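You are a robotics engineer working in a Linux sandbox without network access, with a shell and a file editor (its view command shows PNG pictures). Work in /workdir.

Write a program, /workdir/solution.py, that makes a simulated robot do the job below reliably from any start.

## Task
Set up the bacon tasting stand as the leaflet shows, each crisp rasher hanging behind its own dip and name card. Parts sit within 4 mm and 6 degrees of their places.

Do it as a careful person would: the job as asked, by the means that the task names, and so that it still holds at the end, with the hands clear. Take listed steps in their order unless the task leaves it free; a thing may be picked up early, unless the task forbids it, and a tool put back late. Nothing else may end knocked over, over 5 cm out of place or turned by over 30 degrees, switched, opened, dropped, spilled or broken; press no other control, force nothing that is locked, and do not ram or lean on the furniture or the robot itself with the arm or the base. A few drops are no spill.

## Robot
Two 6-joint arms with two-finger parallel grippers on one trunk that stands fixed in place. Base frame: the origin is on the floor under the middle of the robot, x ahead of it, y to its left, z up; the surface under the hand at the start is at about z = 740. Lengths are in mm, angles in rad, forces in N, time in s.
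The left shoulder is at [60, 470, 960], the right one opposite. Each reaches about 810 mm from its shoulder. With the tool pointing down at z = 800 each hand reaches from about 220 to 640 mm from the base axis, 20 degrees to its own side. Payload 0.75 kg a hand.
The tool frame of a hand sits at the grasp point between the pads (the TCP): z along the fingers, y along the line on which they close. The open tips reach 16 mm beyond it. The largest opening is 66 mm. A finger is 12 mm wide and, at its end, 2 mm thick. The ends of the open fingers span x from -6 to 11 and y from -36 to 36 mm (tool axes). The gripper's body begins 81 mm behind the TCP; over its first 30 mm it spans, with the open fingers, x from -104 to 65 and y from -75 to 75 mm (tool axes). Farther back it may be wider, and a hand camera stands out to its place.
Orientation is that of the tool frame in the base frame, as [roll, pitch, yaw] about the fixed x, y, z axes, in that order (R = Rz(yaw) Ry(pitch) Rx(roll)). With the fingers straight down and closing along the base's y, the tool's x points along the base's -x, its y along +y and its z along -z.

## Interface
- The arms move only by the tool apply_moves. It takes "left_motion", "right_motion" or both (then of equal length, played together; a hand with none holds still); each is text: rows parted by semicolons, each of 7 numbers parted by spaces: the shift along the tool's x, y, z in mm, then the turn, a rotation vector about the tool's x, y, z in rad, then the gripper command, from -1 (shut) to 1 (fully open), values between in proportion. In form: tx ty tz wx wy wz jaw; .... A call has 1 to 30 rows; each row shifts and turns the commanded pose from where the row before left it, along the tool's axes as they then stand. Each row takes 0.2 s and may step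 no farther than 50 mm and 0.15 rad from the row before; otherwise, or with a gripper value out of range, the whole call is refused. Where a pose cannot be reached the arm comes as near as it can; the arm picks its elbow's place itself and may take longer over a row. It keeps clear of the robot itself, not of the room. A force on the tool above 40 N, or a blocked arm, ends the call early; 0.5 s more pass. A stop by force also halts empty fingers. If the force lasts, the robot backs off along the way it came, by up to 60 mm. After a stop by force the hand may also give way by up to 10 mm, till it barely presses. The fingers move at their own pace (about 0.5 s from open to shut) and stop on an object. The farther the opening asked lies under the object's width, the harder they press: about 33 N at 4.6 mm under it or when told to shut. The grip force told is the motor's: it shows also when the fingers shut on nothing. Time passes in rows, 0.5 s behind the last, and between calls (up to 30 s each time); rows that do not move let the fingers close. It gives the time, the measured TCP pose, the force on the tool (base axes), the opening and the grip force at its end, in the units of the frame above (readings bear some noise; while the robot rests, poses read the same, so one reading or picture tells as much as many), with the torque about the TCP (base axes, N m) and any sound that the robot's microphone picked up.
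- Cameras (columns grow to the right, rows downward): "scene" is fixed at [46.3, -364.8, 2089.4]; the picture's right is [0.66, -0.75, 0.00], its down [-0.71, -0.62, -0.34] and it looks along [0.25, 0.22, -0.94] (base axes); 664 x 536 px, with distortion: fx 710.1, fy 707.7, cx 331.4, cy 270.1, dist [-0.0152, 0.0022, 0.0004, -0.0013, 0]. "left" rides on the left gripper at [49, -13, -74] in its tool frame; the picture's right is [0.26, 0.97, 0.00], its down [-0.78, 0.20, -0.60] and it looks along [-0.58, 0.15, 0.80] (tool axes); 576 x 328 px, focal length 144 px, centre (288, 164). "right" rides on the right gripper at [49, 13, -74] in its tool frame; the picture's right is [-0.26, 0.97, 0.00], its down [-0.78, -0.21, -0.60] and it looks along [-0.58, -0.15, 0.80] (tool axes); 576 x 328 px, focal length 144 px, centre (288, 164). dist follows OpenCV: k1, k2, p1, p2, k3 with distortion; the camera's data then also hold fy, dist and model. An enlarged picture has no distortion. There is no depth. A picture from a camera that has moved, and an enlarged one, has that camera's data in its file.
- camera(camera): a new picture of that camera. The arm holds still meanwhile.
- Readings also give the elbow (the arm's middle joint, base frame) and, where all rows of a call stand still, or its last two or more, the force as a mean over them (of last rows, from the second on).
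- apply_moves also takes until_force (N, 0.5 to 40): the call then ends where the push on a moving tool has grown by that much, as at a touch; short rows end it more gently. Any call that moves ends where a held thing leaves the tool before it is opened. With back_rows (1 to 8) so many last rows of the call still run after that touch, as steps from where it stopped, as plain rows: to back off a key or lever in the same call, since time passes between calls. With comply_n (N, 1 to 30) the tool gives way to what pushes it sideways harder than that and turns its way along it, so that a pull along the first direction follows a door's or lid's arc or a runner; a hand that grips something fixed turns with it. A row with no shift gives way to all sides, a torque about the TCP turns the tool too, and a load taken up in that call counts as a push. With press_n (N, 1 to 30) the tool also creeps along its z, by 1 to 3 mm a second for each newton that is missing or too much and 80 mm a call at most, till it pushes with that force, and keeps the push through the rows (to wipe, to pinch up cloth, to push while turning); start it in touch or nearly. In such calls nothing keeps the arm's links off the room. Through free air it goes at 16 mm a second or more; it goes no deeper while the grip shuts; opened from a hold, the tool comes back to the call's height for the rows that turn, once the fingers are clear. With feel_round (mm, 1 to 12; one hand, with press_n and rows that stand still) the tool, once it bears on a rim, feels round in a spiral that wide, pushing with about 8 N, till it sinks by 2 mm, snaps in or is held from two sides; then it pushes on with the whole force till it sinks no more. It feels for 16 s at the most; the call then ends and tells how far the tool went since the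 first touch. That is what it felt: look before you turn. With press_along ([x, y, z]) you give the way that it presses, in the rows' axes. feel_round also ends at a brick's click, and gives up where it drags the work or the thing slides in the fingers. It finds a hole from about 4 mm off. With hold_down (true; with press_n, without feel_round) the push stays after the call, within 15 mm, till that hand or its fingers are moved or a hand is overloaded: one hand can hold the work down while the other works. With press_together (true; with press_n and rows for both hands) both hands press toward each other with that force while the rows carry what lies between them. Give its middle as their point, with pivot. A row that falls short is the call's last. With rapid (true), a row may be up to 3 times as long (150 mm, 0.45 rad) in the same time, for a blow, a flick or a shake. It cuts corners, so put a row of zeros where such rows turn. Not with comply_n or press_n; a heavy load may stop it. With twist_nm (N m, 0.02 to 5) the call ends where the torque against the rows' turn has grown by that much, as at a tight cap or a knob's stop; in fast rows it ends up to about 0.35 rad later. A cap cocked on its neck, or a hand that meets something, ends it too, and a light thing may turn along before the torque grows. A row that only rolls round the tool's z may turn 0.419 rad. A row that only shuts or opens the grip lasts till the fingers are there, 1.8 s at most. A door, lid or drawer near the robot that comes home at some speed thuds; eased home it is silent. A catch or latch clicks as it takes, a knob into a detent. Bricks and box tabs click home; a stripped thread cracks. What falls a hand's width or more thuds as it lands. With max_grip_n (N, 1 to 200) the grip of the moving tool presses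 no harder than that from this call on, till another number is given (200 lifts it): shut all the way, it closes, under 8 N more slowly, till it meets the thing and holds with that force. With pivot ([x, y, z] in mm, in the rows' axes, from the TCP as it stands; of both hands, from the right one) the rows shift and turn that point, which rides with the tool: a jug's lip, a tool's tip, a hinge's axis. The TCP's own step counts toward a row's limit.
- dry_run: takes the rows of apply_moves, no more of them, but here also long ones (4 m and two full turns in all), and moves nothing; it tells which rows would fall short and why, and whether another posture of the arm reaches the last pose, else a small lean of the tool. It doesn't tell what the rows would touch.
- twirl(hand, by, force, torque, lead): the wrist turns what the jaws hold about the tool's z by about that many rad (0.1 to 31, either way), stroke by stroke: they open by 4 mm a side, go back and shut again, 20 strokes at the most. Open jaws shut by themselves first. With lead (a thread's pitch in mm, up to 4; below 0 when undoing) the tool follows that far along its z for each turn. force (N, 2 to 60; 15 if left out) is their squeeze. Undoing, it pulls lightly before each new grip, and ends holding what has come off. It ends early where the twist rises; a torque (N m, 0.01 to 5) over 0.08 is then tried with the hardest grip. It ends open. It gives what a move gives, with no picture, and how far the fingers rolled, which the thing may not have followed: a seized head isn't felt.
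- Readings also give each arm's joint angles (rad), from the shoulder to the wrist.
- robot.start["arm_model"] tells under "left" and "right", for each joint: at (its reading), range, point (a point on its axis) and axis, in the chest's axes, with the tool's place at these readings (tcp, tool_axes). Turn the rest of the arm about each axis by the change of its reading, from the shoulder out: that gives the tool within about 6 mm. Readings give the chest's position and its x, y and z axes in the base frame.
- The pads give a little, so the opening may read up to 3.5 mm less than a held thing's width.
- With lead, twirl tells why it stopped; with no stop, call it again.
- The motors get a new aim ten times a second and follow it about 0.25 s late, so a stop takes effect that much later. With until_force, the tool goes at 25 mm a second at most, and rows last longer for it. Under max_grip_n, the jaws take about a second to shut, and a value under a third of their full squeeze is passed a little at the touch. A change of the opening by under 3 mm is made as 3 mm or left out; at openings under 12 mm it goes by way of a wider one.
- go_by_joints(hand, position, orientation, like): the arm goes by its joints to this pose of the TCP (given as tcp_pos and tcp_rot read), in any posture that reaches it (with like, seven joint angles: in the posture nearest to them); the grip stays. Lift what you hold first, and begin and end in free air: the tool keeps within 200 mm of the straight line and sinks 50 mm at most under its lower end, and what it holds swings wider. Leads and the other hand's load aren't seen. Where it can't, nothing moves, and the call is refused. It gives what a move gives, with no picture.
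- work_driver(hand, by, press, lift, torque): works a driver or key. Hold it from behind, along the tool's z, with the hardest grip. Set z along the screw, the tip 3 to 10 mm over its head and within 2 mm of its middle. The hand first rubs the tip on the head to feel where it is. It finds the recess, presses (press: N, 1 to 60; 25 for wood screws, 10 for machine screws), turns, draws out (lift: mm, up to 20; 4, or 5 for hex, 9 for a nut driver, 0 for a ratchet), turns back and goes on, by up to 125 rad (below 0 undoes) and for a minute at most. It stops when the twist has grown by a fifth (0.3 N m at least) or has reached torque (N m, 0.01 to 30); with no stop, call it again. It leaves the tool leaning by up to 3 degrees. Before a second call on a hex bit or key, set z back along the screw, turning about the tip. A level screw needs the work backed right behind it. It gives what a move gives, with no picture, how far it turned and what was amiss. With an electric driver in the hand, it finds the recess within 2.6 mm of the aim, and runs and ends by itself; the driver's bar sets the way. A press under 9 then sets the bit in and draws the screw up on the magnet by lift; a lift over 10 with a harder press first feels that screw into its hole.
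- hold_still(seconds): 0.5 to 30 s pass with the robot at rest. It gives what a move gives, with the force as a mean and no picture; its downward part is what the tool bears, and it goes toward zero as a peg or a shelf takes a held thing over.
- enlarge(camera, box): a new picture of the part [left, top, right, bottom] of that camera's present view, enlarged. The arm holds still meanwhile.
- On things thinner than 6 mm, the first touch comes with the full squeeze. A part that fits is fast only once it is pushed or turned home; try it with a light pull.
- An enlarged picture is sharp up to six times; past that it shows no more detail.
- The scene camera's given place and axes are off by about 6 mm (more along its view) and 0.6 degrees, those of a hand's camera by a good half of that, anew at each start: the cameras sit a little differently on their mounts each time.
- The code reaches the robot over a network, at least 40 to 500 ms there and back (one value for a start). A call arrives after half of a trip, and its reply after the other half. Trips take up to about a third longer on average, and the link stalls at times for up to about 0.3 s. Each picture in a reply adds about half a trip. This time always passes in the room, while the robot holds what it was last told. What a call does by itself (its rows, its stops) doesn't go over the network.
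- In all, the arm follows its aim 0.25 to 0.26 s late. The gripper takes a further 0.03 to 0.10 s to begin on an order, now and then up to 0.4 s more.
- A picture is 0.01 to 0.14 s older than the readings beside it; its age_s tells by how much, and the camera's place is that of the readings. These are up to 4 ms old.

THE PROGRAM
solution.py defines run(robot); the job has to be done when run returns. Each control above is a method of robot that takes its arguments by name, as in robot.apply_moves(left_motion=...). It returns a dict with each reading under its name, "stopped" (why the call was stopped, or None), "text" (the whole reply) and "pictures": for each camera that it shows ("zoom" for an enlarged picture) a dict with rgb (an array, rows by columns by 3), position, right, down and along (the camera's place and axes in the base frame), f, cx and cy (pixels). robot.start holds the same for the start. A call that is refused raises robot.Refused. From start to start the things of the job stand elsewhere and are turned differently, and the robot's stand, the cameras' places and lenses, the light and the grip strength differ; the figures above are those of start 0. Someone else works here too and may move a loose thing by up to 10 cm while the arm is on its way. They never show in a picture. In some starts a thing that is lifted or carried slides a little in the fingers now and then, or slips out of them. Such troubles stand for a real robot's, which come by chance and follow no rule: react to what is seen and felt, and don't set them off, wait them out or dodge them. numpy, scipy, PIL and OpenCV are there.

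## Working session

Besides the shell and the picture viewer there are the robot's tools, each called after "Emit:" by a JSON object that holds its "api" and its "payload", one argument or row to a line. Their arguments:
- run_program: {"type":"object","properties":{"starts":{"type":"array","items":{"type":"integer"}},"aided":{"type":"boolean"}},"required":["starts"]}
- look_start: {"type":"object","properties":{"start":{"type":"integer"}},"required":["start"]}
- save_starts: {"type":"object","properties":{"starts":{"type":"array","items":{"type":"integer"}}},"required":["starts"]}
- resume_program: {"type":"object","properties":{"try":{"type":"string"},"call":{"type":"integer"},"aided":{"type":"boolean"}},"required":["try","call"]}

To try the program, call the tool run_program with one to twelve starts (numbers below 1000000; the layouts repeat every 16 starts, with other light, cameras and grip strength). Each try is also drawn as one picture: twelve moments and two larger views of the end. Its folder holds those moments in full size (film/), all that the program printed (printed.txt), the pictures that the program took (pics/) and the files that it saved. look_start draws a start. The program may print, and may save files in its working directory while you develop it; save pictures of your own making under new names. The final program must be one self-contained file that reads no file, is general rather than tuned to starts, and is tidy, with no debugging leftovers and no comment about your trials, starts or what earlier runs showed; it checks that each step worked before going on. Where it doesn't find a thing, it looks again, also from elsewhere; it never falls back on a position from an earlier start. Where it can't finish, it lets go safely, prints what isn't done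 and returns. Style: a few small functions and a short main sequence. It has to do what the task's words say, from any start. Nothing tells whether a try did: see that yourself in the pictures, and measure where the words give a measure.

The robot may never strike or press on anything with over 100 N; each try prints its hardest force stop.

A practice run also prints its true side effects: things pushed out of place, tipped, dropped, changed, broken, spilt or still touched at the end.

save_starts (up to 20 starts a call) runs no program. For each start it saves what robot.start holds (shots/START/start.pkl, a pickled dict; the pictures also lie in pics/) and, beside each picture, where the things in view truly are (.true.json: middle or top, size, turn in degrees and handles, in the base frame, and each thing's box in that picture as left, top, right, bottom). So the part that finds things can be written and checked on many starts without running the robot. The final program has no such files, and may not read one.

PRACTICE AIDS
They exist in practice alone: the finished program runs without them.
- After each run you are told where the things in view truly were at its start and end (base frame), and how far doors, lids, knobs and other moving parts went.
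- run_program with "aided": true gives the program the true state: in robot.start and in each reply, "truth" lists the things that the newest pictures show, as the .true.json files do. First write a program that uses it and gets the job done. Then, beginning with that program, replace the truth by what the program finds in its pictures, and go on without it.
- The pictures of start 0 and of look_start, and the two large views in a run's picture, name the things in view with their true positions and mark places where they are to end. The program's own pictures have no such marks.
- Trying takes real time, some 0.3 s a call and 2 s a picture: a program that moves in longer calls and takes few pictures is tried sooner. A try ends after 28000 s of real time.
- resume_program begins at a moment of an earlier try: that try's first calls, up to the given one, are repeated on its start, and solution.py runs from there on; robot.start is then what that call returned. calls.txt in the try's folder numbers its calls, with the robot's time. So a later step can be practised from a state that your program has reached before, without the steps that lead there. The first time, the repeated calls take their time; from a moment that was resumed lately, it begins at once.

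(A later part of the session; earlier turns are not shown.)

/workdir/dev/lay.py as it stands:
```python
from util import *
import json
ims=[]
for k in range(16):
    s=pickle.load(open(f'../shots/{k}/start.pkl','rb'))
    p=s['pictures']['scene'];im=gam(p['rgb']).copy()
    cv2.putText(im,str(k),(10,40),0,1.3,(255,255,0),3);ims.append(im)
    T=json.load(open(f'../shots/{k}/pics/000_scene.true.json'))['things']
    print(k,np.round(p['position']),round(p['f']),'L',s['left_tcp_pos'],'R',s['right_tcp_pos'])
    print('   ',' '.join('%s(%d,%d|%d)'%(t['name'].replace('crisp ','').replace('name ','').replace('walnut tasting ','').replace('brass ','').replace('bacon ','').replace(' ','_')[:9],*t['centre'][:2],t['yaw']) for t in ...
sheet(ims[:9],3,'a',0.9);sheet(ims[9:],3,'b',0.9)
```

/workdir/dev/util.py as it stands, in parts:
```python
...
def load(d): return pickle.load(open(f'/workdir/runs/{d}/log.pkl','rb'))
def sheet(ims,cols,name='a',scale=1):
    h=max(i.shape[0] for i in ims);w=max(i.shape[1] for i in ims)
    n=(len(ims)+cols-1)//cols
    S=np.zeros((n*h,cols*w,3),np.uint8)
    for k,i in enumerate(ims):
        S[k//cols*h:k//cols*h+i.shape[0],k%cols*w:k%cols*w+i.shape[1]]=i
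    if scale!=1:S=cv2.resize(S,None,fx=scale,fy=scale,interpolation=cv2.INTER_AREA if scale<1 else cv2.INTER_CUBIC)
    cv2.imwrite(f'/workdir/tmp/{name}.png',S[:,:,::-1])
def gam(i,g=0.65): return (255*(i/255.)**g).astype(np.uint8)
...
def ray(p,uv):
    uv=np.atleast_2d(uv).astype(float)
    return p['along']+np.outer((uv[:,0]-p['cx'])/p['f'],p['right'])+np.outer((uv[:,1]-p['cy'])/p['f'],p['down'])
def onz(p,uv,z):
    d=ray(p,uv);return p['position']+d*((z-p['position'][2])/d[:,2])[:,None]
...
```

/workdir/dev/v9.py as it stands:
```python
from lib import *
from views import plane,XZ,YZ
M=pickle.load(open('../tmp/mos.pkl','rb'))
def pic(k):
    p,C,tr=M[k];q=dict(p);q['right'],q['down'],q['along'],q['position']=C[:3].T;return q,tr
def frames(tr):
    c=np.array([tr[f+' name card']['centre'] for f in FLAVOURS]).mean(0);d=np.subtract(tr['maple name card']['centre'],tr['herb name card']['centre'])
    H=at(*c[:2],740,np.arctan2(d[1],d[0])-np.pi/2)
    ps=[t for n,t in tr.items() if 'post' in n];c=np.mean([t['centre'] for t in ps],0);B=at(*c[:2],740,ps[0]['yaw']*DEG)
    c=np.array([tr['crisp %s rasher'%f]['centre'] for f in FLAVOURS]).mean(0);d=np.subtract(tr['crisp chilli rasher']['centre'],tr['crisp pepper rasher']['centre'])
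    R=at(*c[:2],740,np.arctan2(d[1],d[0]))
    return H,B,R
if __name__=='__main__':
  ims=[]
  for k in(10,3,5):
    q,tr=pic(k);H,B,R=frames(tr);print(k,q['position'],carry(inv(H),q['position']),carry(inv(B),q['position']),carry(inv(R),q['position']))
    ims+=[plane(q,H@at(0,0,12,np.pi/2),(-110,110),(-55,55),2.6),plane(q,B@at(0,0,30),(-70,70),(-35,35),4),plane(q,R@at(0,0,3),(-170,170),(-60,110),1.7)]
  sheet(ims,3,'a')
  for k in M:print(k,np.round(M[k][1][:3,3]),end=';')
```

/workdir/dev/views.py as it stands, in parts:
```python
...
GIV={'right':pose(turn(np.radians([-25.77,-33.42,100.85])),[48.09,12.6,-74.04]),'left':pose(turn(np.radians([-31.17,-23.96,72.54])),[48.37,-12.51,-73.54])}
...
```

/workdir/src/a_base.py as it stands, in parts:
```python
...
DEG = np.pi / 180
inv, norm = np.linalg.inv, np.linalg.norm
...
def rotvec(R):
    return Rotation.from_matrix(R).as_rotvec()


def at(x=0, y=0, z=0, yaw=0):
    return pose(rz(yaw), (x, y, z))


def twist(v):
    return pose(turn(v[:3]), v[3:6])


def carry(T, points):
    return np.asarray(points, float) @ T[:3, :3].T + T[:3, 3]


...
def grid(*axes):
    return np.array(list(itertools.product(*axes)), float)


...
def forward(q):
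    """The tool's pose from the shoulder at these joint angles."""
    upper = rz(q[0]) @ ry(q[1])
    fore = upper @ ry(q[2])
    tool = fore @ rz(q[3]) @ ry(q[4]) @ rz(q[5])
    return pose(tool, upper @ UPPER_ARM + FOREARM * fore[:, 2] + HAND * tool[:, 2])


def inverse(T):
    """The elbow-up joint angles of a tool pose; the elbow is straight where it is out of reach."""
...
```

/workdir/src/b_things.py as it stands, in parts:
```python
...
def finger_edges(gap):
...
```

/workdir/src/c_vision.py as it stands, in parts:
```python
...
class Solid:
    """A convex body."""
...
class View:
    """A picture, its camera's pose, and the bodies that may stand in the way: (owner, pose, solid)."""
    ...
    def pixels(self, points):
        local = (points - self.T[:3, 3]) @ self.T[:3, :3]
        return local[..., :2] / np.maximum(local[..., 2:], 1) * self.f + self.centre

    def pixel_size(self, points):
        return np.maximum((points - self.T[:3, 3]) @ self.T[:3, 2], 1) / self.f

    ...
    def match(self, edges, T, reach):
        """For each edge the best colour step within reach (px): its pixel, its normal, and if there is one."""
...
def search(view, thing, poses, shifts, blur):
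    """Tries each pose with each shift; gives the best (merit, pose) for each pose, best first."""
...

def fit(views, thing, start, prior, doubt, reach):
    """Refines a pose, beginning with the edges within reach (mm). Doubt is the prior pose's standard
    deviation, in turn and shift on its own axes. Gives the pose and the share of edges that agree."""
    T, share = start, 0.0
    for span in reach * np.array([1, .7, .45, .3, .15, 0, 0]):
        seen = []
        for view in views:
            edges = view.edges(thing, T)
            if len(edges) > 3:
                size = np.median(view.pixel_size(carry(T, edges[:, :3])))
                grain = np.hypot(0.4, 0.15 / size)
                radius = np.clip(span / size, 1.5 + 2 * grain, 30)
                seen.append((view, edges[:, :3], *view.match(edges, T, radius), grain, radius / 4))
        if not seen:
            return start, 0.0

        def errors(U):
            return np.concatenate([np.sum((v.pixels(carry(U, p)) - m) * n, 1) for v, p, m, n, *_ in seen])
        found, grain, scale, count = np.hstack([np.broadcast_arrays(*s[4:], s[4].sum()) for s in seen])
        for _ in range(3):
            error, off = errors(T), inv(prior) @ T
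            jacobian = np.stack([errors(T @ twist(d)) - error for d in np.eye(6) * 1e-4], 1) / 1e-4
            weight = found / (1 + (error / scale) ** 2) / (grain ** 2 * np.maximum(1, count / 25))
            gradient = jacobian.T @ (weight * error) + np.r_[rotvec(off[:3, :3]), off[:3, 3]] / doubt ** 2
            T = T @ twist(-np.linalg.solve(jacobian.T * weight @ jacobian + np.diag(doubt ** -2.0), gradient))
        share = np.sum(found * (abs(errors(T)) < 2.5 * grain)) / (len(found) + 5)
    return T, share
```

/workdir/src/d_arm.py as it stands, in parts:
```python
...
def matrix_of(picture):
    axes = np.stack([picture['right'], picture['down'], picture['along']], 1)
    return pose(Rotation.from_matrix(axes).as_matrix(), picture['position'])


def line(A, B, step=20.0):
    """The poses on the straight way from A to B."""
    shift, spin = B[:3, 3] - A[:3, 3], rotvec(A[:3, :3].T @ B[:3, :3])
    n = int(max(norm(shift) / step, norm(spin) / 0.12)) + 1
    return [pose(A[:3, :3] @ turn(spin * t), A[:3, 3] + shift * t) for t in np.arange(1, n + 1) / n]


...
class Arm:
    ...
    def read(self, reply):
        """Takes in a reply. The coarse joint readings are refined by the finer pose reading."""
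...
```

View /workdir/tmp/a.png

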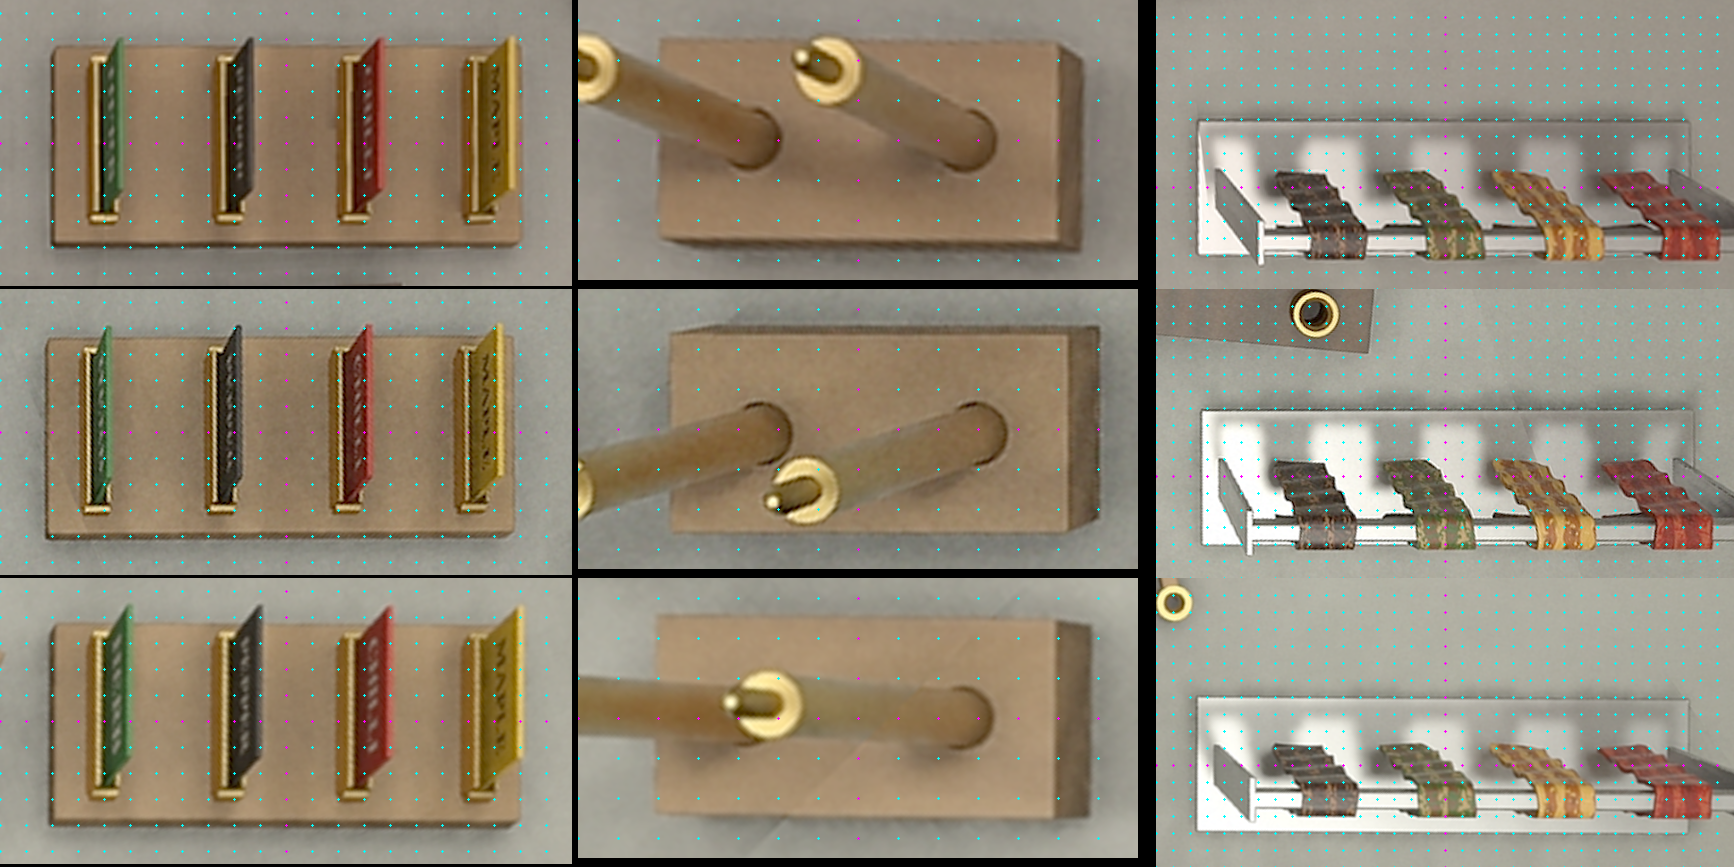

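Emit:
{"api": "save_starts", "payload": {
  "starts": [16,29,32,45,17,33,26,42]
}}

```text
shots/16: start.pkl, pics/000_scene.true.json, pics/000_right.true.json, pics/000_left.true.json
shots/29: start.pkl, pics/000_scene.true.json, pics/000_right.true.json, pics/000_left.true.json
shots/32: start.pkl, pics/000_scene.true.json, pics/000_right.true.json, pics/000_left.true.json
shots/45: start.pkl, pics/000_scene.true.json, pics/000_right.true.json, pics/000_left.true.json
shots/17: start.pkl, pics/000_scene.true.json, pics/000_right.true.json, pics/000_left.true.json
shots/33: start.pkl, pics/000_scene.true.json, pics/000_right.true.json, pics/000_left.true.json
shots/26: start.pkl, pics/000_scene.true.json, pics/000_right.true.json, pics/000_left.true.json
shots/42: start.pkl, pics/000_scene.true.json, pics/000_right.true.json, pics/000_left.true.json
```

```bash
cd /workdir/dev && cat > v10.py <<'E'
from v9 import *
q,tr=pic(10)
A,B=onz(q,[[425.5,249.5],[808.5,288.5]],743);print(A,B,norm(A-B))
u=(B-A)/norm(B-A);d=ray(q,[864.5,5])[0];t=(B-q['position'])@u/(d@u);C=q['position']+t*d;print(C,C-B,norm(C-B))
d=ray(q,[391,0])[0];t=(A-q['position'])@u/(d@u);C=q['position']+t*d;print(C,C-A,norm(C-A))
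sheet([cv2.resize(gam(M[k][0]['rgb']),None,fx=.45,fy=.45,interpolation=cv2.INTER_AREA) for k in (0,13,1,2,3,4,8,9,12)],3,'a')
E
python v10.py; python lay.py | cut -c1-420 | grep -v "^[0-9]" | sed -e 's/  */ /g' | awk '{print NR-1, $0}' | sed -E 's/([a-z_]{3})[a-z_]*\(/\1(/g'; python v10.py >/dev/null
```

```text
[775.64 159.96 743.  ] [ 717.59 -256.24  743.  ] 420.23343526494705
[ 862.27 -276.42 1008.64] [144.68 -20.18 265.64] 303.15294914058563
[908.91 141.38 970.43] [133.27 -18.59 227.43] 264.255093863231
0  map(481,194|-82) pep(386,180|-82) chi(434,187|-82) her(339,173|-82) mus(435,298|74) bar(358,374|-95) ket(333,298|80) her(528,303|-90) pos(254,251|-85) pos(258,198|-85) rai(256,-50|96) map(397,-377|7) pep(274,-391|7) chi(458,-370|7) her(335,-384|7) sta(418,-85|-86)
1  map(567,221|-85) pep(471,213|-85) chi(519,217|-85) her(423,209|-85) mus(702,236|108) bar(345,274|21) ket(423,333|53) her(692,363|-118) pos(336,186|-86) pos(340,132|-86) rai(306,-127|84) map(555,-399|-5) pep(431,-388|-5) chi(616,-405|-5) her(493,-393|-5) sta(489,-79|-97)
2  map(527,207|-89) pep(431,205|-89) chi(479,206|-89) her(383,204|-89) mus(437,320|67) bar(644,202|49) ket(623,286|-106) her(649,119|53) pos(307,260|-108) pos(290,208|-108) rai(313,-75|-87) map(519,-422|10) pep(397,-444|10) chi(580,-411|10) her(458,-433|10) sta(449,-76|-85)
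3  map(509,134|-92) pep(413,138|-92) chi(461,136|-92) her(365,140|-92) mus(716,153|60) bar(622,203|35) ket(320,304|126) her(471,276|-103) pos(286,224|-115) pos(263,175|-115) rai(576,-76|-86) map(521,-411|-1) pep(397,-409|-1) chi(583,-412|-1) her(459,-410|-1) sta(377,-136|-96)
4  map(525,111|-101) pep(431,130|-101) chi(478,120|-101) her(384,139|-101) mus(432,279|168) bar(567,295|-75) ket(237,286|-30) her(566,-77|-38) pos(277,169|-83) pos(284,116|-83) rai(254,-151|-101) map(406,-462|-4) pep(283,-453|-4) chi(468,-466|-4) her(345,-457|-4) sta(422,-148|-90)
5  map(488,200|-85) pep(392,191|-85) chi(440,196|-85) her(344,186|-85) mus(456,317|114) bar(659,304|-157) ket(340,294|-67) her(581,260|108) pos(271,188|-108) pos(254,136|-108) rai(257,-144|-88) map(436,-437|-9) pep(313,-417|-9) chi(497,-447|-9) her(375,-427|-9) sta(465,-71|-86)
6  map(555,65|-107) pep(463,94|-107) chi(509,80|-107) her(418,109|-107) mus(322,95|161) bar(460,199|31) ket(248,202|-89) her(655,142|-66) pos(244,60|-90) pos(243,6|-90) rai(287,-266|-92) map(472,-575|19) pep(355,-615|19) chi(531,-555|19) her(414,-595|19) sta(448,-246|-103)
7  map(562,217|-85) pep(467,209|-85) chi(515,213|-85) her(419,205|-85) mus(304,321|-120) bar(645,209|-3) ket(530,313|62) her(645,119|-68) pos(304,197|-65) pos(326,147|-65) rai(320,-157|-82) map(590,-415|15) pep(470,-446|15) chi(650,-399|15) her(530,-431|15) sta(467,-104|-90)
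8  map(543,125|-93) pep(447,130|-93) chi(495,128|-93) her(400,132|-93) mus(482,290|129) bar(654,101|157) ket(336,262|88) her(722,253|95) pos(308,160|-86) pos(311,106|-86) rai(309,-210|-78) map(545,-489|-5) pep(422,-478|-5) chi(607,-495|-5) her(484,-484|-5) sta(523,-165|105)
9  map(650,200|-89) pep(554,199|-89) chi(602,200|-89) her(506,199|-89) mus(605,22|91) bar(543,357|107) ket(435,265|-77) her(382,345|-122) pos(300,206|-71) pos(317,155|-71) rai(289,-90|-97) map(472,-422|21) pep(357,-467|21) chi(530,-399|21) her(415,-444|21) sta(448,-116|-93)
10  map(599,178|-92) pep(503,182|-92) chi(551,180|-92) her(455,184|-92) mus(452,319|-40) bar(656,-136|-6) ket(561,288|43) her(663,250|-15) pos(362,243|-83) pos(368,189|-83) rai(336,-130|-88) map(611,-419|-8) pep(488,-401|-8) chi(672,-428|-8) her(549,-410|-8) sta(488,-69|-88)
11  map(437,117|-85) pep(342,110|-85) chi(389,114|-85) her(294,106|-85) mus(648,195|26) bar(488,204|-96) ket(250,214|115) her(338,248|57) pos(216,134|-91) pos(214,80|-91) rai(536,-164|-90) map(434,-486|27) pep(324,-542|27) chi(489,-457|27) her(379,-514|27) sta(399,-165|-94)
12  map(505,38|-89) pep(409,36|-89) chi(457,37|-89) her(361,35|-89) mus(588,71|111) bar(404,206|50) ket(239,157|84) her(346,120|104) pos(258,-10|-108) pos(241,-61|-108) rai(272,-321|75) map(385,-578|-7) pep(262,-563|-7) chi(447,-586|-7) her(324,-571|-7) sta(441,-215|-93)
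13  map(553,197|-87) pep(457,193|-87) chi(505,195|-87) her(409,191|-87) mus(566,302|168) bar(694,273|-160) ket(452,318|80) her(689,137|-36) pos(314,175|-77) pos(326,123|-77) rai(320,-185|-90) map(569,-494|-24) pep(456,-444|-24) chi(626,-519|-24) her(513,-469|-24) sta(446,-115|-88)
14  map(531,89|-92) pep(436,92|-92) chi(484,91|-92) her(388,94|-92) mus(590,-6|-133) bar(679,142|-128) ket(707,230|122) her(547,230|-152) pos(321,147|-99) pos(313,94|-99) rai(310,-147|-93) map(574,-524|-20) pep(457,-482|-20) chi(632,-545|-20) her(515,-503|-20) sta(441,-166|-88)
15  map(488,32|-88) pep(392,29|-88) chi(440,31|-88) her(344,28|-88) mus(502,134|28) bar(416,139|-64) ket(338,176|-165) her(615,121|148) pos(248,75|-79) pos(259,22|-79) rai(298,-239|84) map(521,-575|-6) pep(398,-562|-6) chi(583,-582|-6) her(460,-568|-6) sta(465,-246|-79)
```

View /workdir/tmp/a.png

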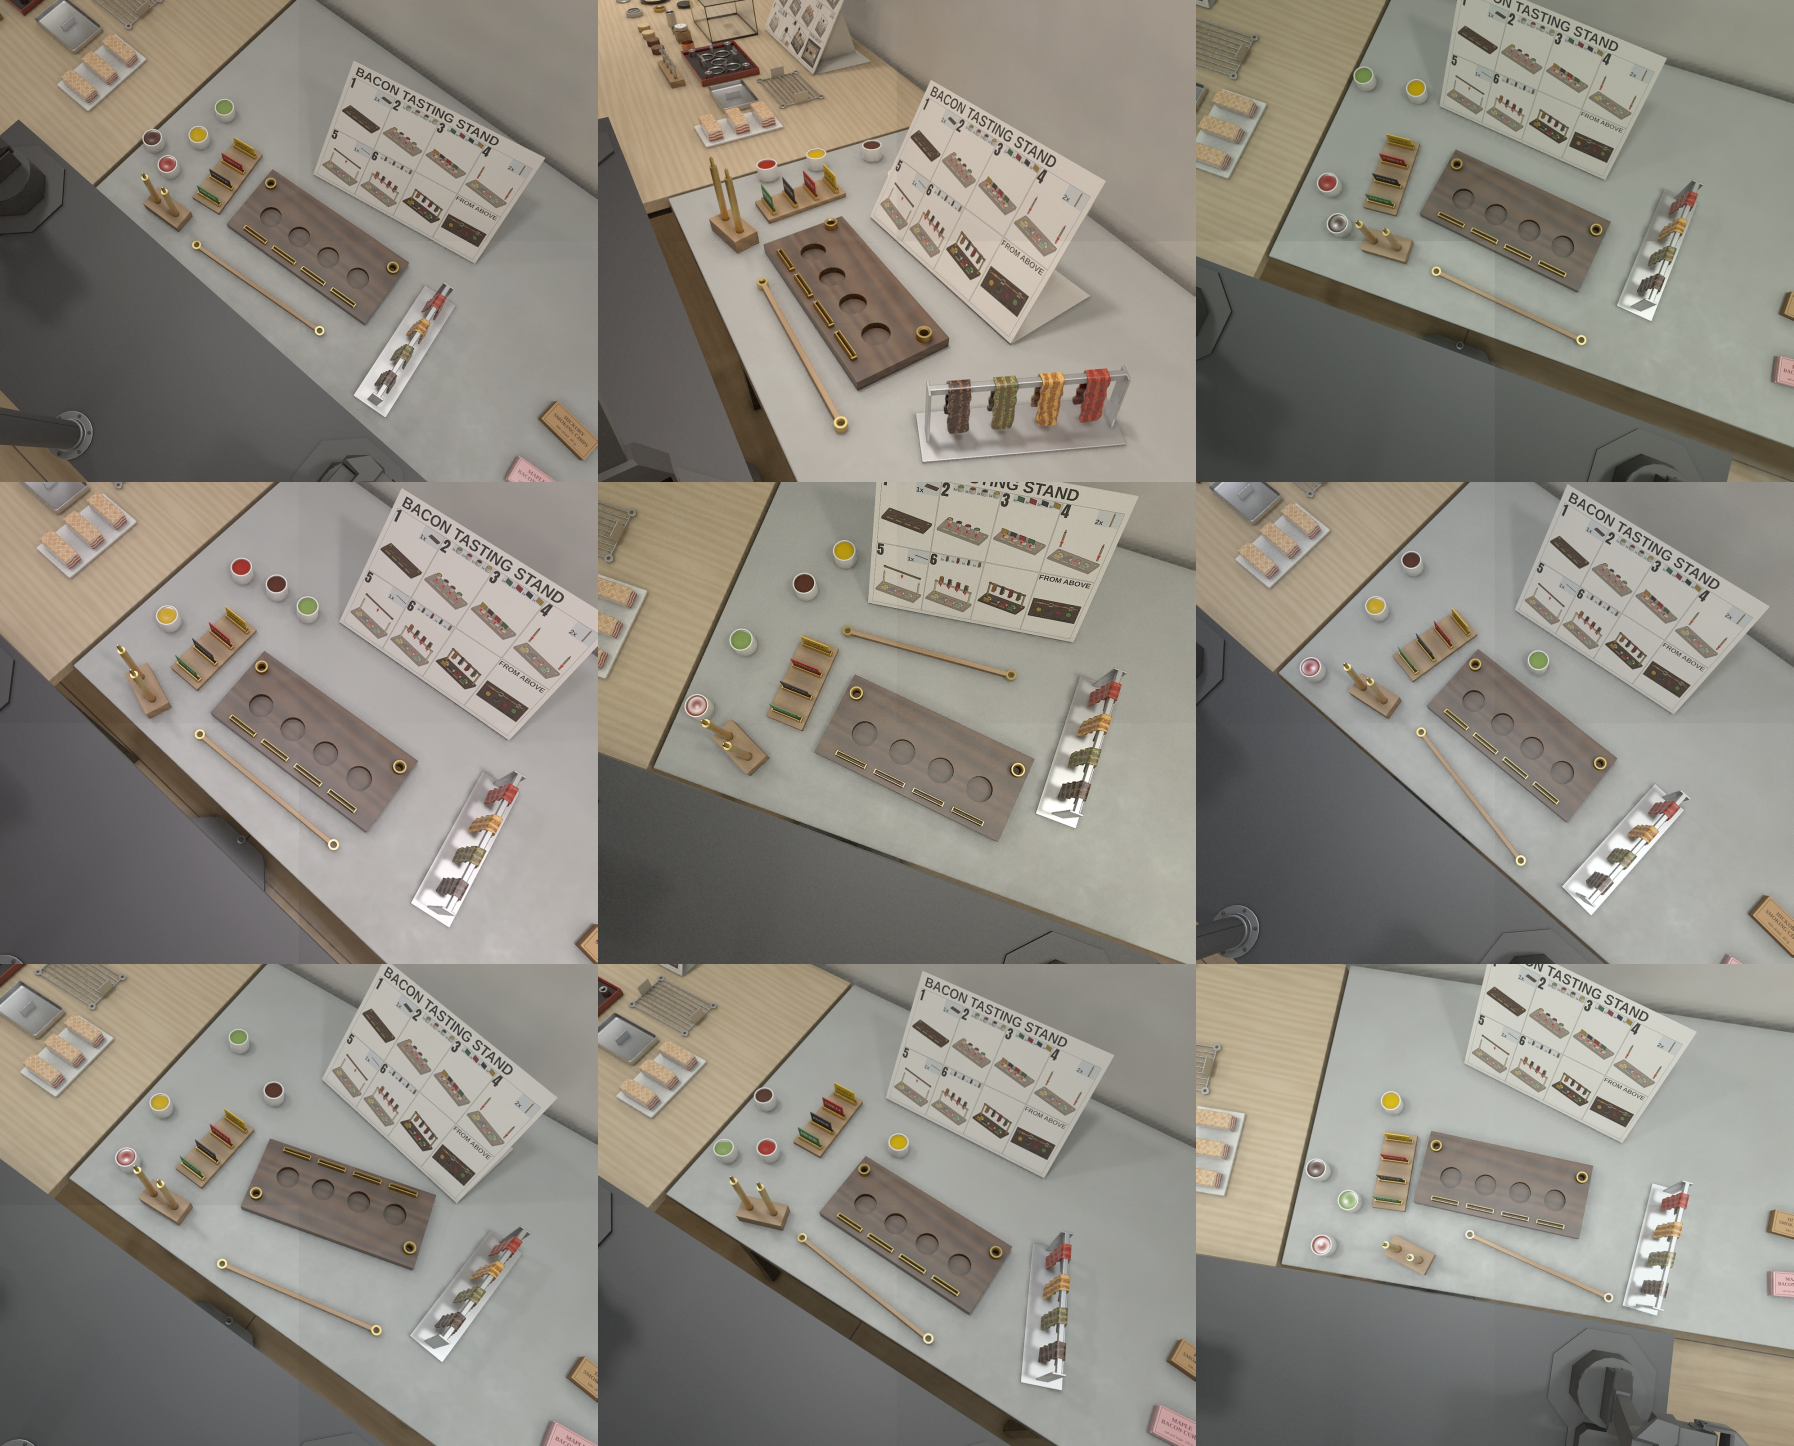

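```bash
cd /workdir/dev && cat > v11.py <<'E'
from util import *
import json
for k in(0,16,32,13,29,45,1,17,33,10,26,42):
    s=pickle.load(open(f'../shots/{k}/start.pkl','rb'));p=s['pictures']['scene']
    T=json.load(open(f'../shots/{k}/pics/000_scene.true.json'))['things']
    print(k,np.round(p['position']),p['along'],round(p['f']),p['rgb'].shape,s['left_tcp_pos'],s['right_tcp_pos'],[t['centre'] for t in T if 'stand' in t['name'] or 'mustard' in t['name']],p['rgb'].mean((0,1)))
E
python v11.py
```

```text
0 [  46. -365. 2089.] [ 0.25  0.22 -0.94] 710 (536, 664, 3) [420.9, 324.9, 1008.2] [282.6, -56.4, 1051.4] [[418.0, -85.0, 758.0], [435.0, 298.0, 758.0]] [98.39 92.   83.15]
16 [ 107. -172. 1782.] [ 0.25  0.09 -0.96] 563 (536, 664, 3) [385.9, 308.3, 1037.1] [278.9, -73.8, 1075.5] [[418.0, -85.0, 758.0], [435.0, 298.0, 758.0]] [92.55 92.03 85.03]
32 [ 100. -299. 1746.] [ 0.29  0.24 -0.93] 663 (536, 664, 3) [360.3, 211.9, 1001.8] [338.7, -96.4, 1004.9] [[418.0, -85.0, 758.0], [435.0, 298.0, 758.0]] [99.83 97.6  87.69]
13 [ 149. -816. 1508.] [ 0.37  0.67 -0.65] 677 (536, 664, 3) [387.8, 217.9, 1022.8] [275.7, -85.1, 1072.8] [[446.0, -115.0, 758.0], [566.0, 302.0, 758.0]] [113.09 101.3   88.19]
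29 [ -17. -340. 2142.] [ 0.32  0.13 -0.94] 710 (536, 664, 3) [354.4, 220.5, 985.5] [278.5, -74.6, 1040.4] [[446.0, -115.0, 758.0], [566.0, 302.0, 758.0]] [111.91  98.    83.  ]
45 [  15. -154. 2174.] [ 0.26  0.01 -0.96] 710 (536, 664, 3) [346.2, 233.6, 1013.0] [340.8, -87.7, 988.1] [[446.0, -115.0, 758.0], [566.0, 303.0, 758.0]] [97.2  89.63 77.34]
1 [ 167. -148. 1841.] [ 0.23  0.08 -0.97] 582 (536, 664, 3) [358.2, 215.8, 1000.9] [283.2, -47.2, 952.7] [[489.0, -79.0, 758.0], [702.0, 236.0, 758.0]] [100.86 101.18  87.85]
17 [ 162. -158. 1838.] [ 0.23  0.09 -0.97] 585 (536, 664, 3) [327.7, 260.7, 1064.9] [340.2, -89.5, 1015.2] [[489.0, -79.0, 758.0], [702.0, 236.0, 758.0]] [131.6  125.23 114.55]
33 [ 176. -200. 1834.] [ 0.24  0.13 -0.96] 590 (536, 664, 3) [362.3, 279.8, 1047.6] [278.3, -75.4, 1046.6] [[489.0, -79.0, 758.0], [702.0, 236.0, 758.0]] [102.    99.37  89.7 ]
10 [ 265.  -79. 1837.] [ 0.16 -0.   -0.99] 535 (536, 664, 3) [356.8, 217.6, 1041.1] [328.0, -128.1, 1002.1] [[488.0, -69.0, 758.0], [452.0, 319.0, 758.0]] [108.4   96.87  83.17]
26 [ 312.  -21. 1844.] [ 0.11 -0.03 -0.99] 567 (536, 664, 3) [356.0, 218.1, 1016.2] [277.0, -78.3, 1043.7] [[488.0, -69.0, 758.0], [451.0, 320.0, 758.0]] [101.04 100.    90.46]
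42 [  76. -167. 1775.] [ 0.37  0.09 -0.93] 572 (536, 664, 3) [360.4, 210.1, 979.1] [344.8, -65.2, 1007.5] [[488.0, -69.0, 758.0], [451.0, 320.0, 758.0]] [100.47  97.37  88.62]
```

```bash
cd /workdir && python - <<'E'
s=open('src/c_vision.py').read()
i=s.index('def fit(views')
s=s[:i]+'''def adjust(sightings, x, doubt, reach):
    """Fits the unknowns x, whose prior is 0 give or take doubt, to the edges found within reach (mm).
    A sighting is (view, thing, place), with the thing at place(x). Gives x and the share that agrees."""
    share = 0.0
    for span in reach * np.array([1, .7, .45, .3, .15, 0, 0]):
        seen = []
        for view, thing, place in sightings:
            T = place(x)
            edges = view.edges(thing, T)
            if len(edges) > 3:
                size = np.median(view.pixel_size(carry(T, edges[:, :3])))
                grain = np.hypot(0.4, 0.15 / size)
                radius = np.clip(span / size, 1.5 + 2 * grain, 30)
                seen.append((view, place, edges[:, :3], *view.match(edges, T, radius), grain, radius / 4))
        if not seen:
            return x, 0.0

        def errors(x):
            return np.concatenate([np.sum((v.pixels(carry(f(x), p)) - m) * n, 1) for v, f, p, m, n, *_ in seen])
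        found, grain, scale, count = np.hstack([np.broadcast_arrays(*s[5:], s[5].sum()) for s in seen])
        error = errors(x)
        jacobian = np.stack([errors(x + d) - error for d in np.eye(len(x)) * 1e-5], 1) / 1e-5
        for _ in range(3):
            weight = found / (1 + (error / scale) ** 2) / (grain ** 2 * np.maximum(1, count / 25))
            x = x - np.linalg.solve(jacobian.T * weight @ jacobian + np.diag(doubt ** -2.0),
                                    jacobian.T @ (weight * error) + x / doubt ** 2)
            error = errors(x)
        share = np.sum(found * (abs(error) < 2.5 * grain)) / (len(found) + 5)
    return x, share


def fit(views, thing, T, doubt, reach):
    """Refines a pose that is good to doubt (turn in degrees, then shift, on its own axes)."""
    x, share = adjust([(view, thing, lambda x: T @ twist(x)) for view in views], np.zeros(6),
                      np.multiply(doubt, [DEG, DEG, DEG, 1, 1, 1]), reach)
    return share, T @ twist(x)
'''
open('src/c_vision.py','w').write(s)
E
cd dev && cat > cal4.py <<'E'
from lib import *
class Th:
    def __init__(s,e):s.edges=e
def box(lo,hi): return Solid(grid(*zip(lo,hi)))
def fingers(gap):
    return [Solid([(x*w,s*(gap/2+y),z) for w,ys,z in((6.5,(0,2.5),16),(28,(3.4,29),-39),(34,(6,40),-81)) for x in(-1,1) for y in ys]) for s in(-1,1)]
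from views import GIV
SH={s:at(60,470*k,960) for s,k in(('left',1),('right',-1))}
def qof(p): return inverse(inv(SH[p['cam']])@matrix_of(p)@inv(GIV[p['cam']]))
def cam(side,q,x): return SH[side]@forward(q+x[:6])@GIV[side]@twist(x[6:12])
def mkview(p,x,gap=66):
    q=qof(p);s=p['cam'];tool=SH[s]@forward(q+x[:6]);return View(p,cam(s,q,x),[(None if 0 else 'hand',tool,f) for f in fingers(gap)])
D=np.r_[[.03]*6,[.006]*3,[4]*3]
if __name__=='__main__':
  out={}
  for run in('006_start10','006_start5'):
    L=load(run);t=[t for t in L[0]['truth'] if 'stand' in t['name']][0];S=at(*t['centre'][:2],740,t['yaw']*DEG);st=Th(stand_edges)
    x=np.zeros(28);doubt=np.r_[D,D,.02,10,10,.01];sl={'left':slice(0,12),'right':slice(12,24)}
    stand=lambda x:S@at(*x[25:28],x[24])
    sight=[]
    for side in('right','left'):
        P=[p for p in L if p['cam']==side and 'r' in p];print(len(P),[round(p['f']) for p in P[:6]])
        for n,p in enumerate(P[::2]):
            v=mkview(p,x[sl[side]]);q=qof(p);t0=time.time()
            pl=lambda x,v=v,q=q,side=side:v.T@inv(cam(side,q,x[sl[side]]))@stand(x)
            if n==0:
                poses=[]
                for d in grid(*[np.arange(-6,7,3)*DEG]*3):
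                    y=x.copy();y[sl[side]][3:6]+=d;poses.append(pl(y))
                c=search(v,st,poses,grid(np.arange(-24,25,4),np.arange(-24,25,4),[0]),3)
                r=[fit([v],st,T,(3,3,3,15,15,15),10) for m,T in c[:5]];print([(round(m,2),round(sh,2)) for (m,_),(sh,_) in zip(c,r)],time.time()-t0)
                T=max(r,key=lambda r:r[0])[1]
                def f(y):
                    e=inv(T)@pl(y);return np.r_[rotvec(e[:3,:3])*300,e[:3,3],y/doubt]
                x=least_squares(f,x,x_scale=doubt).x
                v=mkview(p,x[sl[side]]);pl=lambda x,v=v,q=q,side=side:v.T@inv(cam(side,q,x[sl[side]]))@stand(x)
            sight.append((v,st,pl))
            if n<6:
                x,sh=adjust(sight[-6:],x,doubt,8);print(side,n,'%.2f'%sh,'%.1fs'%(time.time()-t0),np.degrees(x[sl[side]][:9]),x[sl[side]][9:],x[24:])
    x,sh=adjust(sight,x,doubt,4);print(run,sh,x[24:])
    for side in sl:print(side,np.degrees(x[sl[side]][:9]),x[sl[side]][9:])
    out[run]=({s:x[sl[s]] for s in sl},stand(x))
  pickle.dump(out,open('../tmp/cal.pkl','wb'))
E
python cal4.py
```

```text
56 [144, 289, 144, 289, 144, 289]
[(np.float32(0.22), np.float64(0.74)), (np.float32(0.2), np.float64(0.72)), (np.float32(0.2), np.float64(0.72)), (np.float32(0.17), np.float64(0.74)), (np.float32(0.17), np.float64(0.73))] 0.7724208831787109
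right 0 0.73 0.9s [ 0.57  0.08  0.17 -2.48  1.01 -1.41 -0.07 -0.02 -0.09] [ 0.84  0.79 -0.19] [-0.01  2.23 -4.94 -0.  ]
right 1 0.76 0.1s [ 0.89  0.46 -0.3  -3.79  0.45 -1.12  0.16 -0.01 -0.06] [-1.    1.53 -0.78] [-0.    3.15  0.31 -0.  ]
right 2 0.76 0.2s [ 1.16 -0.38  1.7  -4.51 -1.09 -0.67  0.03  0.06  0.03] [-3.04  2.61 -2.39] [ 0.    6.96 -1.02  0.  ]
right 3 0.77 0.3s [ 1.18 -0.03  1.19 -4.45 -0.82 -0.55  0.08 -0.01 -0.01] [-2.61  3.32 -3.1 ] [ 0.    6.   -0.87  0.  ]
right 4 0.75 0.4s [ 1.11  0.24  0.45 -4.21 -0.37 -0.69  0.14 -0.06 -0.06] [-1.73  2.5  -2.01] [-0.    3.72  0.26  0.  ]
right 5 0.74 0.4s [ 1.15  0.22  0.32 -4.15 -0.27 -0.55  0.16 -0.03 -0.04] [-1.81  1.97 -1.2 ] [-0.    2.76  0.17 -0.  ]
56 [144, 289, 144, 289, 144, 289]
[(np.float32(0.18), np.float64(0.77)), (np.float32(0.18), np.float64(0.78)), (np.float32(0.17), np.float64(0.77)), (np.float32(0.16), np.float64(0.77)), (np.float32(0.15), np.float64(0.75))] 0.7635207176208496
left 0 0.78 1.2s [ 0.47  0.81 -0.74 -0.33  0.05 -1.96 -0.01  0.08 -0.02] [-2.72 -0.13  0.63] [ 0.    3.23 -0.88 -0.  ]
left 1 0.79 0.4s [-0.13  0.89 -0.35  0.05 -0.52 -2.39 -0.13  0.2   0.04] [-0.79  3.83  2.17] [-0.    3.53 -0.48 -0.  ]
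left 2 0.78 0.4s [-0.16  0.52 -0.27 -0.01  0.11 -2.62 -0.1   0.22  0.03] [-0.43  2.68  3.41] [ 0.    0.41 -2.51 -0.  ]
left 3 0.81 0.4s [-0.12  0.57 -0.26  0.06  0.08 -2.76 -0.24  0.21  0.02] [-0.55  2.46  2.96] [ 0.01 -0.07 -1.51 -0.  ]
left 4 0.83 0.4s [-0.08  0.77 -0.58  0.1   0.24 -2.62 -0.18  0.1  -0.06] [0.7  3.   3.14] [ 0.   -0.64 -0.63 -0.  ]
left 5 0.80 0.4s [ 0.03  0.06  0.18 -0.17 -0.03 -2.34 -0.02  0.19  0.02] [0.58 1.44 5.89] [ 0.   -0.9  -1.46 -0.  ]
006_start10 0.5251781282523417 [-0.    3.22 -4.49 -0.  ]
left [-0.42  0.05  0.06 -0.13 -0.03 -2.36  0.02  0.25  0.07] [0.35 1.28 7.07]
right [-0.07  0.12 -0.76 -0.47  1.86  0.1  -0.55  0.42  0.33] [-1.46 -3.63 -1.67]
56 [144, 289, 144, 289, 144, 289]
[(np.float32(0.19), np.float64(0.68)), (np.float32(0.18), np.float64(0.68)), (np.float32(0.17), np.float64(0.7)), (np.float32(0.17), np.float64(0.59)), (np.float32(0.17), np.float64(0.7))] 0.9088170528411865
right 0 0.69 1.1s [-0.72 -0.29  0.65 -0.4   2.05  0.87 -0.02 -0.09 -0.03] [ 0.36  0.79 -1.17] [ 0.01  1.22 -0.09 -0.  ]
right 1 0.78 0.1s [-0.9  -0.14  0.52  1.1   2.6   0.74 -0.26 -0.26 -0.15] [-0.55  2.17 -1.39] [-0.   -0.05 -5.88 -0.  ]
right 2 0.79 0.2s [-1.13 -0.67  1.81  1.2   1.67  0.03 -0.37 -0.16 -0.11] [-1.17  3.22 -2.01] [ 0.01  3.23 -6.04 -0.  ]
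right 3 0.80 0.3s [-0.99 -0.59  1.31  1.46  2.38  0.58 -0.42 -0.28 -0.17] [-0.76  2.43 -1.33] [-0.    1.53 -8.24 -0.  ]
right 4 0.77 0.4s [-0.97 -0.05  0.23  1.75  3.04  0.77 -0.41 -0.38 -0.25] [ 0.13  1.73 -0.73] [-0.01 -1.85 -7.66  0.  ]
right 5 0.76 0.4s [-1.01 -0.07  0.15  1.74  3.13  0.68 -0.42 -0.3  -0.19] [-0.06  1.14 -0.22] [-0.01 -1.93 -7.43 -0.  ]
56 [144, 289, 144, 289, 144, 289]
[(np.float32(0.24), np.float64(0.8)), (np.float32(0.24), np.float64(0.79)), (np.float32(0.23), np.float64(0.62)), (np.float32(0.23), np.float64(0.8)), (np.float32(0.22), np.float64(0.64))] 0.777606725692749
left 0 0.39 1.3s [ 0.96 -0.53 -0.67 -0.39  0.42 -1.26  0.04  0.01 -0.07] [1.47 1.25 0.7 ] [ 0.03 -7.02 13.58  0.  ]
left 1 0.75 0.4s [-0.02 -0.71 -0.14 -1.52  0.22 -0.41  0.1  -0.06 -0.05] [-1.49  1.44  0.77] [ 0.   -0.07 -5.12 -0.  ]
left 2 0.75 0.4s [-0.22 -0.03 -0.22 -1.22 -0.9  -0.2   0.07 -0.07 -0.06] [ 0.04  5.09 -1.3 ] [-0.01  3.89 -2.4  -0.  ]
left 3 0.78 0.4s [-0.28 -0.03 -0.02 -1.21 -1.01 -0.28 -0.03 -0.02 -0.03] [-0.24  5.26 -2.21] [-0.01  3.17 -3.53 -0.  ]
left 4 0.80 0.4s [ 0.01 -0.1  -0.04 -1.32 -1.02 -0.08  0.01 -0.04 -0.03] [-0.16  4.78 -0.67] [-0.    2.67 -0.48 -0.  ]
left 5 0.79 0.4s [ 0.15 -0.12 -0.01 -1.32 -1.03 -0.08 -0.01 -0.04 -0.03] [-0.19  4.6  -0.57] [-0.    1.66  0.92 -0.  ]
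006_start5 0.5071605728458277 [-0.01  3.54 -1.27 -0.  ]
left [-0.08 -0.09  0.02 -1.31 -1.14 -0.1  -0.   -0.02 -0.01] [-0.43  4.85 -0.56]
right [ 0.01  0.73 -0.51 -0.47  1.02 -0.04 -0.    0.15  0.12] [-0.71  1.16 -3.34]
```

```bash
cd /workdir/dev && sed -i 's/x,sh=adjust(sight\[-6:\],x,doubt,8);print(side,n.*$/x,sh=adjust(sight[:6]+sight[28:] if side=="left" else sight,x,doubt,8)/; s/    x,sh=adjust(sight,x,doubt,4);print(run,sh,x\[24:\])/    x6=x.copy();print("six",x[24:],*[(np.degrees(x[sl[side]][:9]),x[sl[side]][9:]) for side in sl],sep="\\n");x,sh=adjust(sight,x,doubt,4);print(run,sh,x[24:])/' cal4.py && python cal4.py | grep -v float32
cat > v12.py <<'E'
from cal4 import *
X,S=pickle.load(open('../tmp/cal.pkl','rb'))['006_start10']
L=load('007_start10');ims=[]
class F:
    def __init__(s,g):s.edges=lambda eye:finger_edges(g)
for i,g in((16,66),(17,66),(20,42.9),(23,20),(26,0),(22,20)):
    p=L[i];v=View(p,GIV['right']@twist(X['right'][6:]));print(p['f'],p['r']['right_finger_gap'])
    im=gam(p['rgb'],.45);g=p['r']['right_finger_gap']
    for f in fingers(g):
        c=v.pixels(f.corners)
        for a,b in[(0,1),(1,3),(3,2),(2,0),(0,4),(1,5),(2,6),(3,7),(4,5),(5,7),(7,6),(6,4)]:cv2.line(im,tuple(c[a].astype(int)),tuple(c[b].astype(int)),(0,255,0),1)
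    ims.append(im)
sheet(ims,3)
E
python v12.py
```

```text
56 [144, 289, 144, 289, 144, 289]
56 [144, 289, 144, 289, 144, 289]
six
[ 0.   -0.4  -1.85 -0.  ]
(array([-0.02,  0.06,  0.17, -0.17, -0.04, -2.36, -0.01,  0.19,  0.02]), array([0.61, 1.47, 6.01]))
(array([ 1.47,  0.28,  0.25, -4.09, -0.3 , -0.54,  0.19, -0.08, -0.07]), array([-1.52,  2.14, -1.2 ]))
006_start10 0.7711952605876231 [ 0.    1.27 -1.37 -0.  ]
left [-0.11  0.04  0.07 -0.13 -0.06 -2.39  0.03  0.25  0.07] [0.33 1.26 7.25]
right [ 1.44  0.12  0.29 -4.36 -0.1  -0.48  0.1   0.13  0.1 ] [-2.54  1.06 -0.89]
56 [144, 289, 144, 289, 144, 289]
56 [144, 289, 144, 289, 144, 289]
six
[-0.01  4.43 -5.28 -0.  ]
(array([-0.4 , -0.13,  0.11, -1.34, -1.06, -0.01, -0.03, -0.04, -0.03]), array([-0.22,  4.98, -1.32]))
(array([-1.51, -0.29,  0.43,  1.56,  3.3 ,  0.65, -0.51, -0.16, -0.08]), array([-1.  ,  0.77, -0.31]))
006_start5 0.782734506872438 [-0.01  4.85 -4.73 -0.  ]
left [-0.39 -0.07  0.01 -1.31 -1.07 -0.03 -0.03 -0.03 -0.02] [-0.29  4.91 -1.  ]
right [-1.61  0.03 -0.14  1.51  3.72  0.59 -0.62  0.    0.05] [-1.89  0.   -1.17]
144.4 66.0
433.2 66.0
433.2 42.9
433.2 20.0
433.2 0.0
144.4 20.0
```

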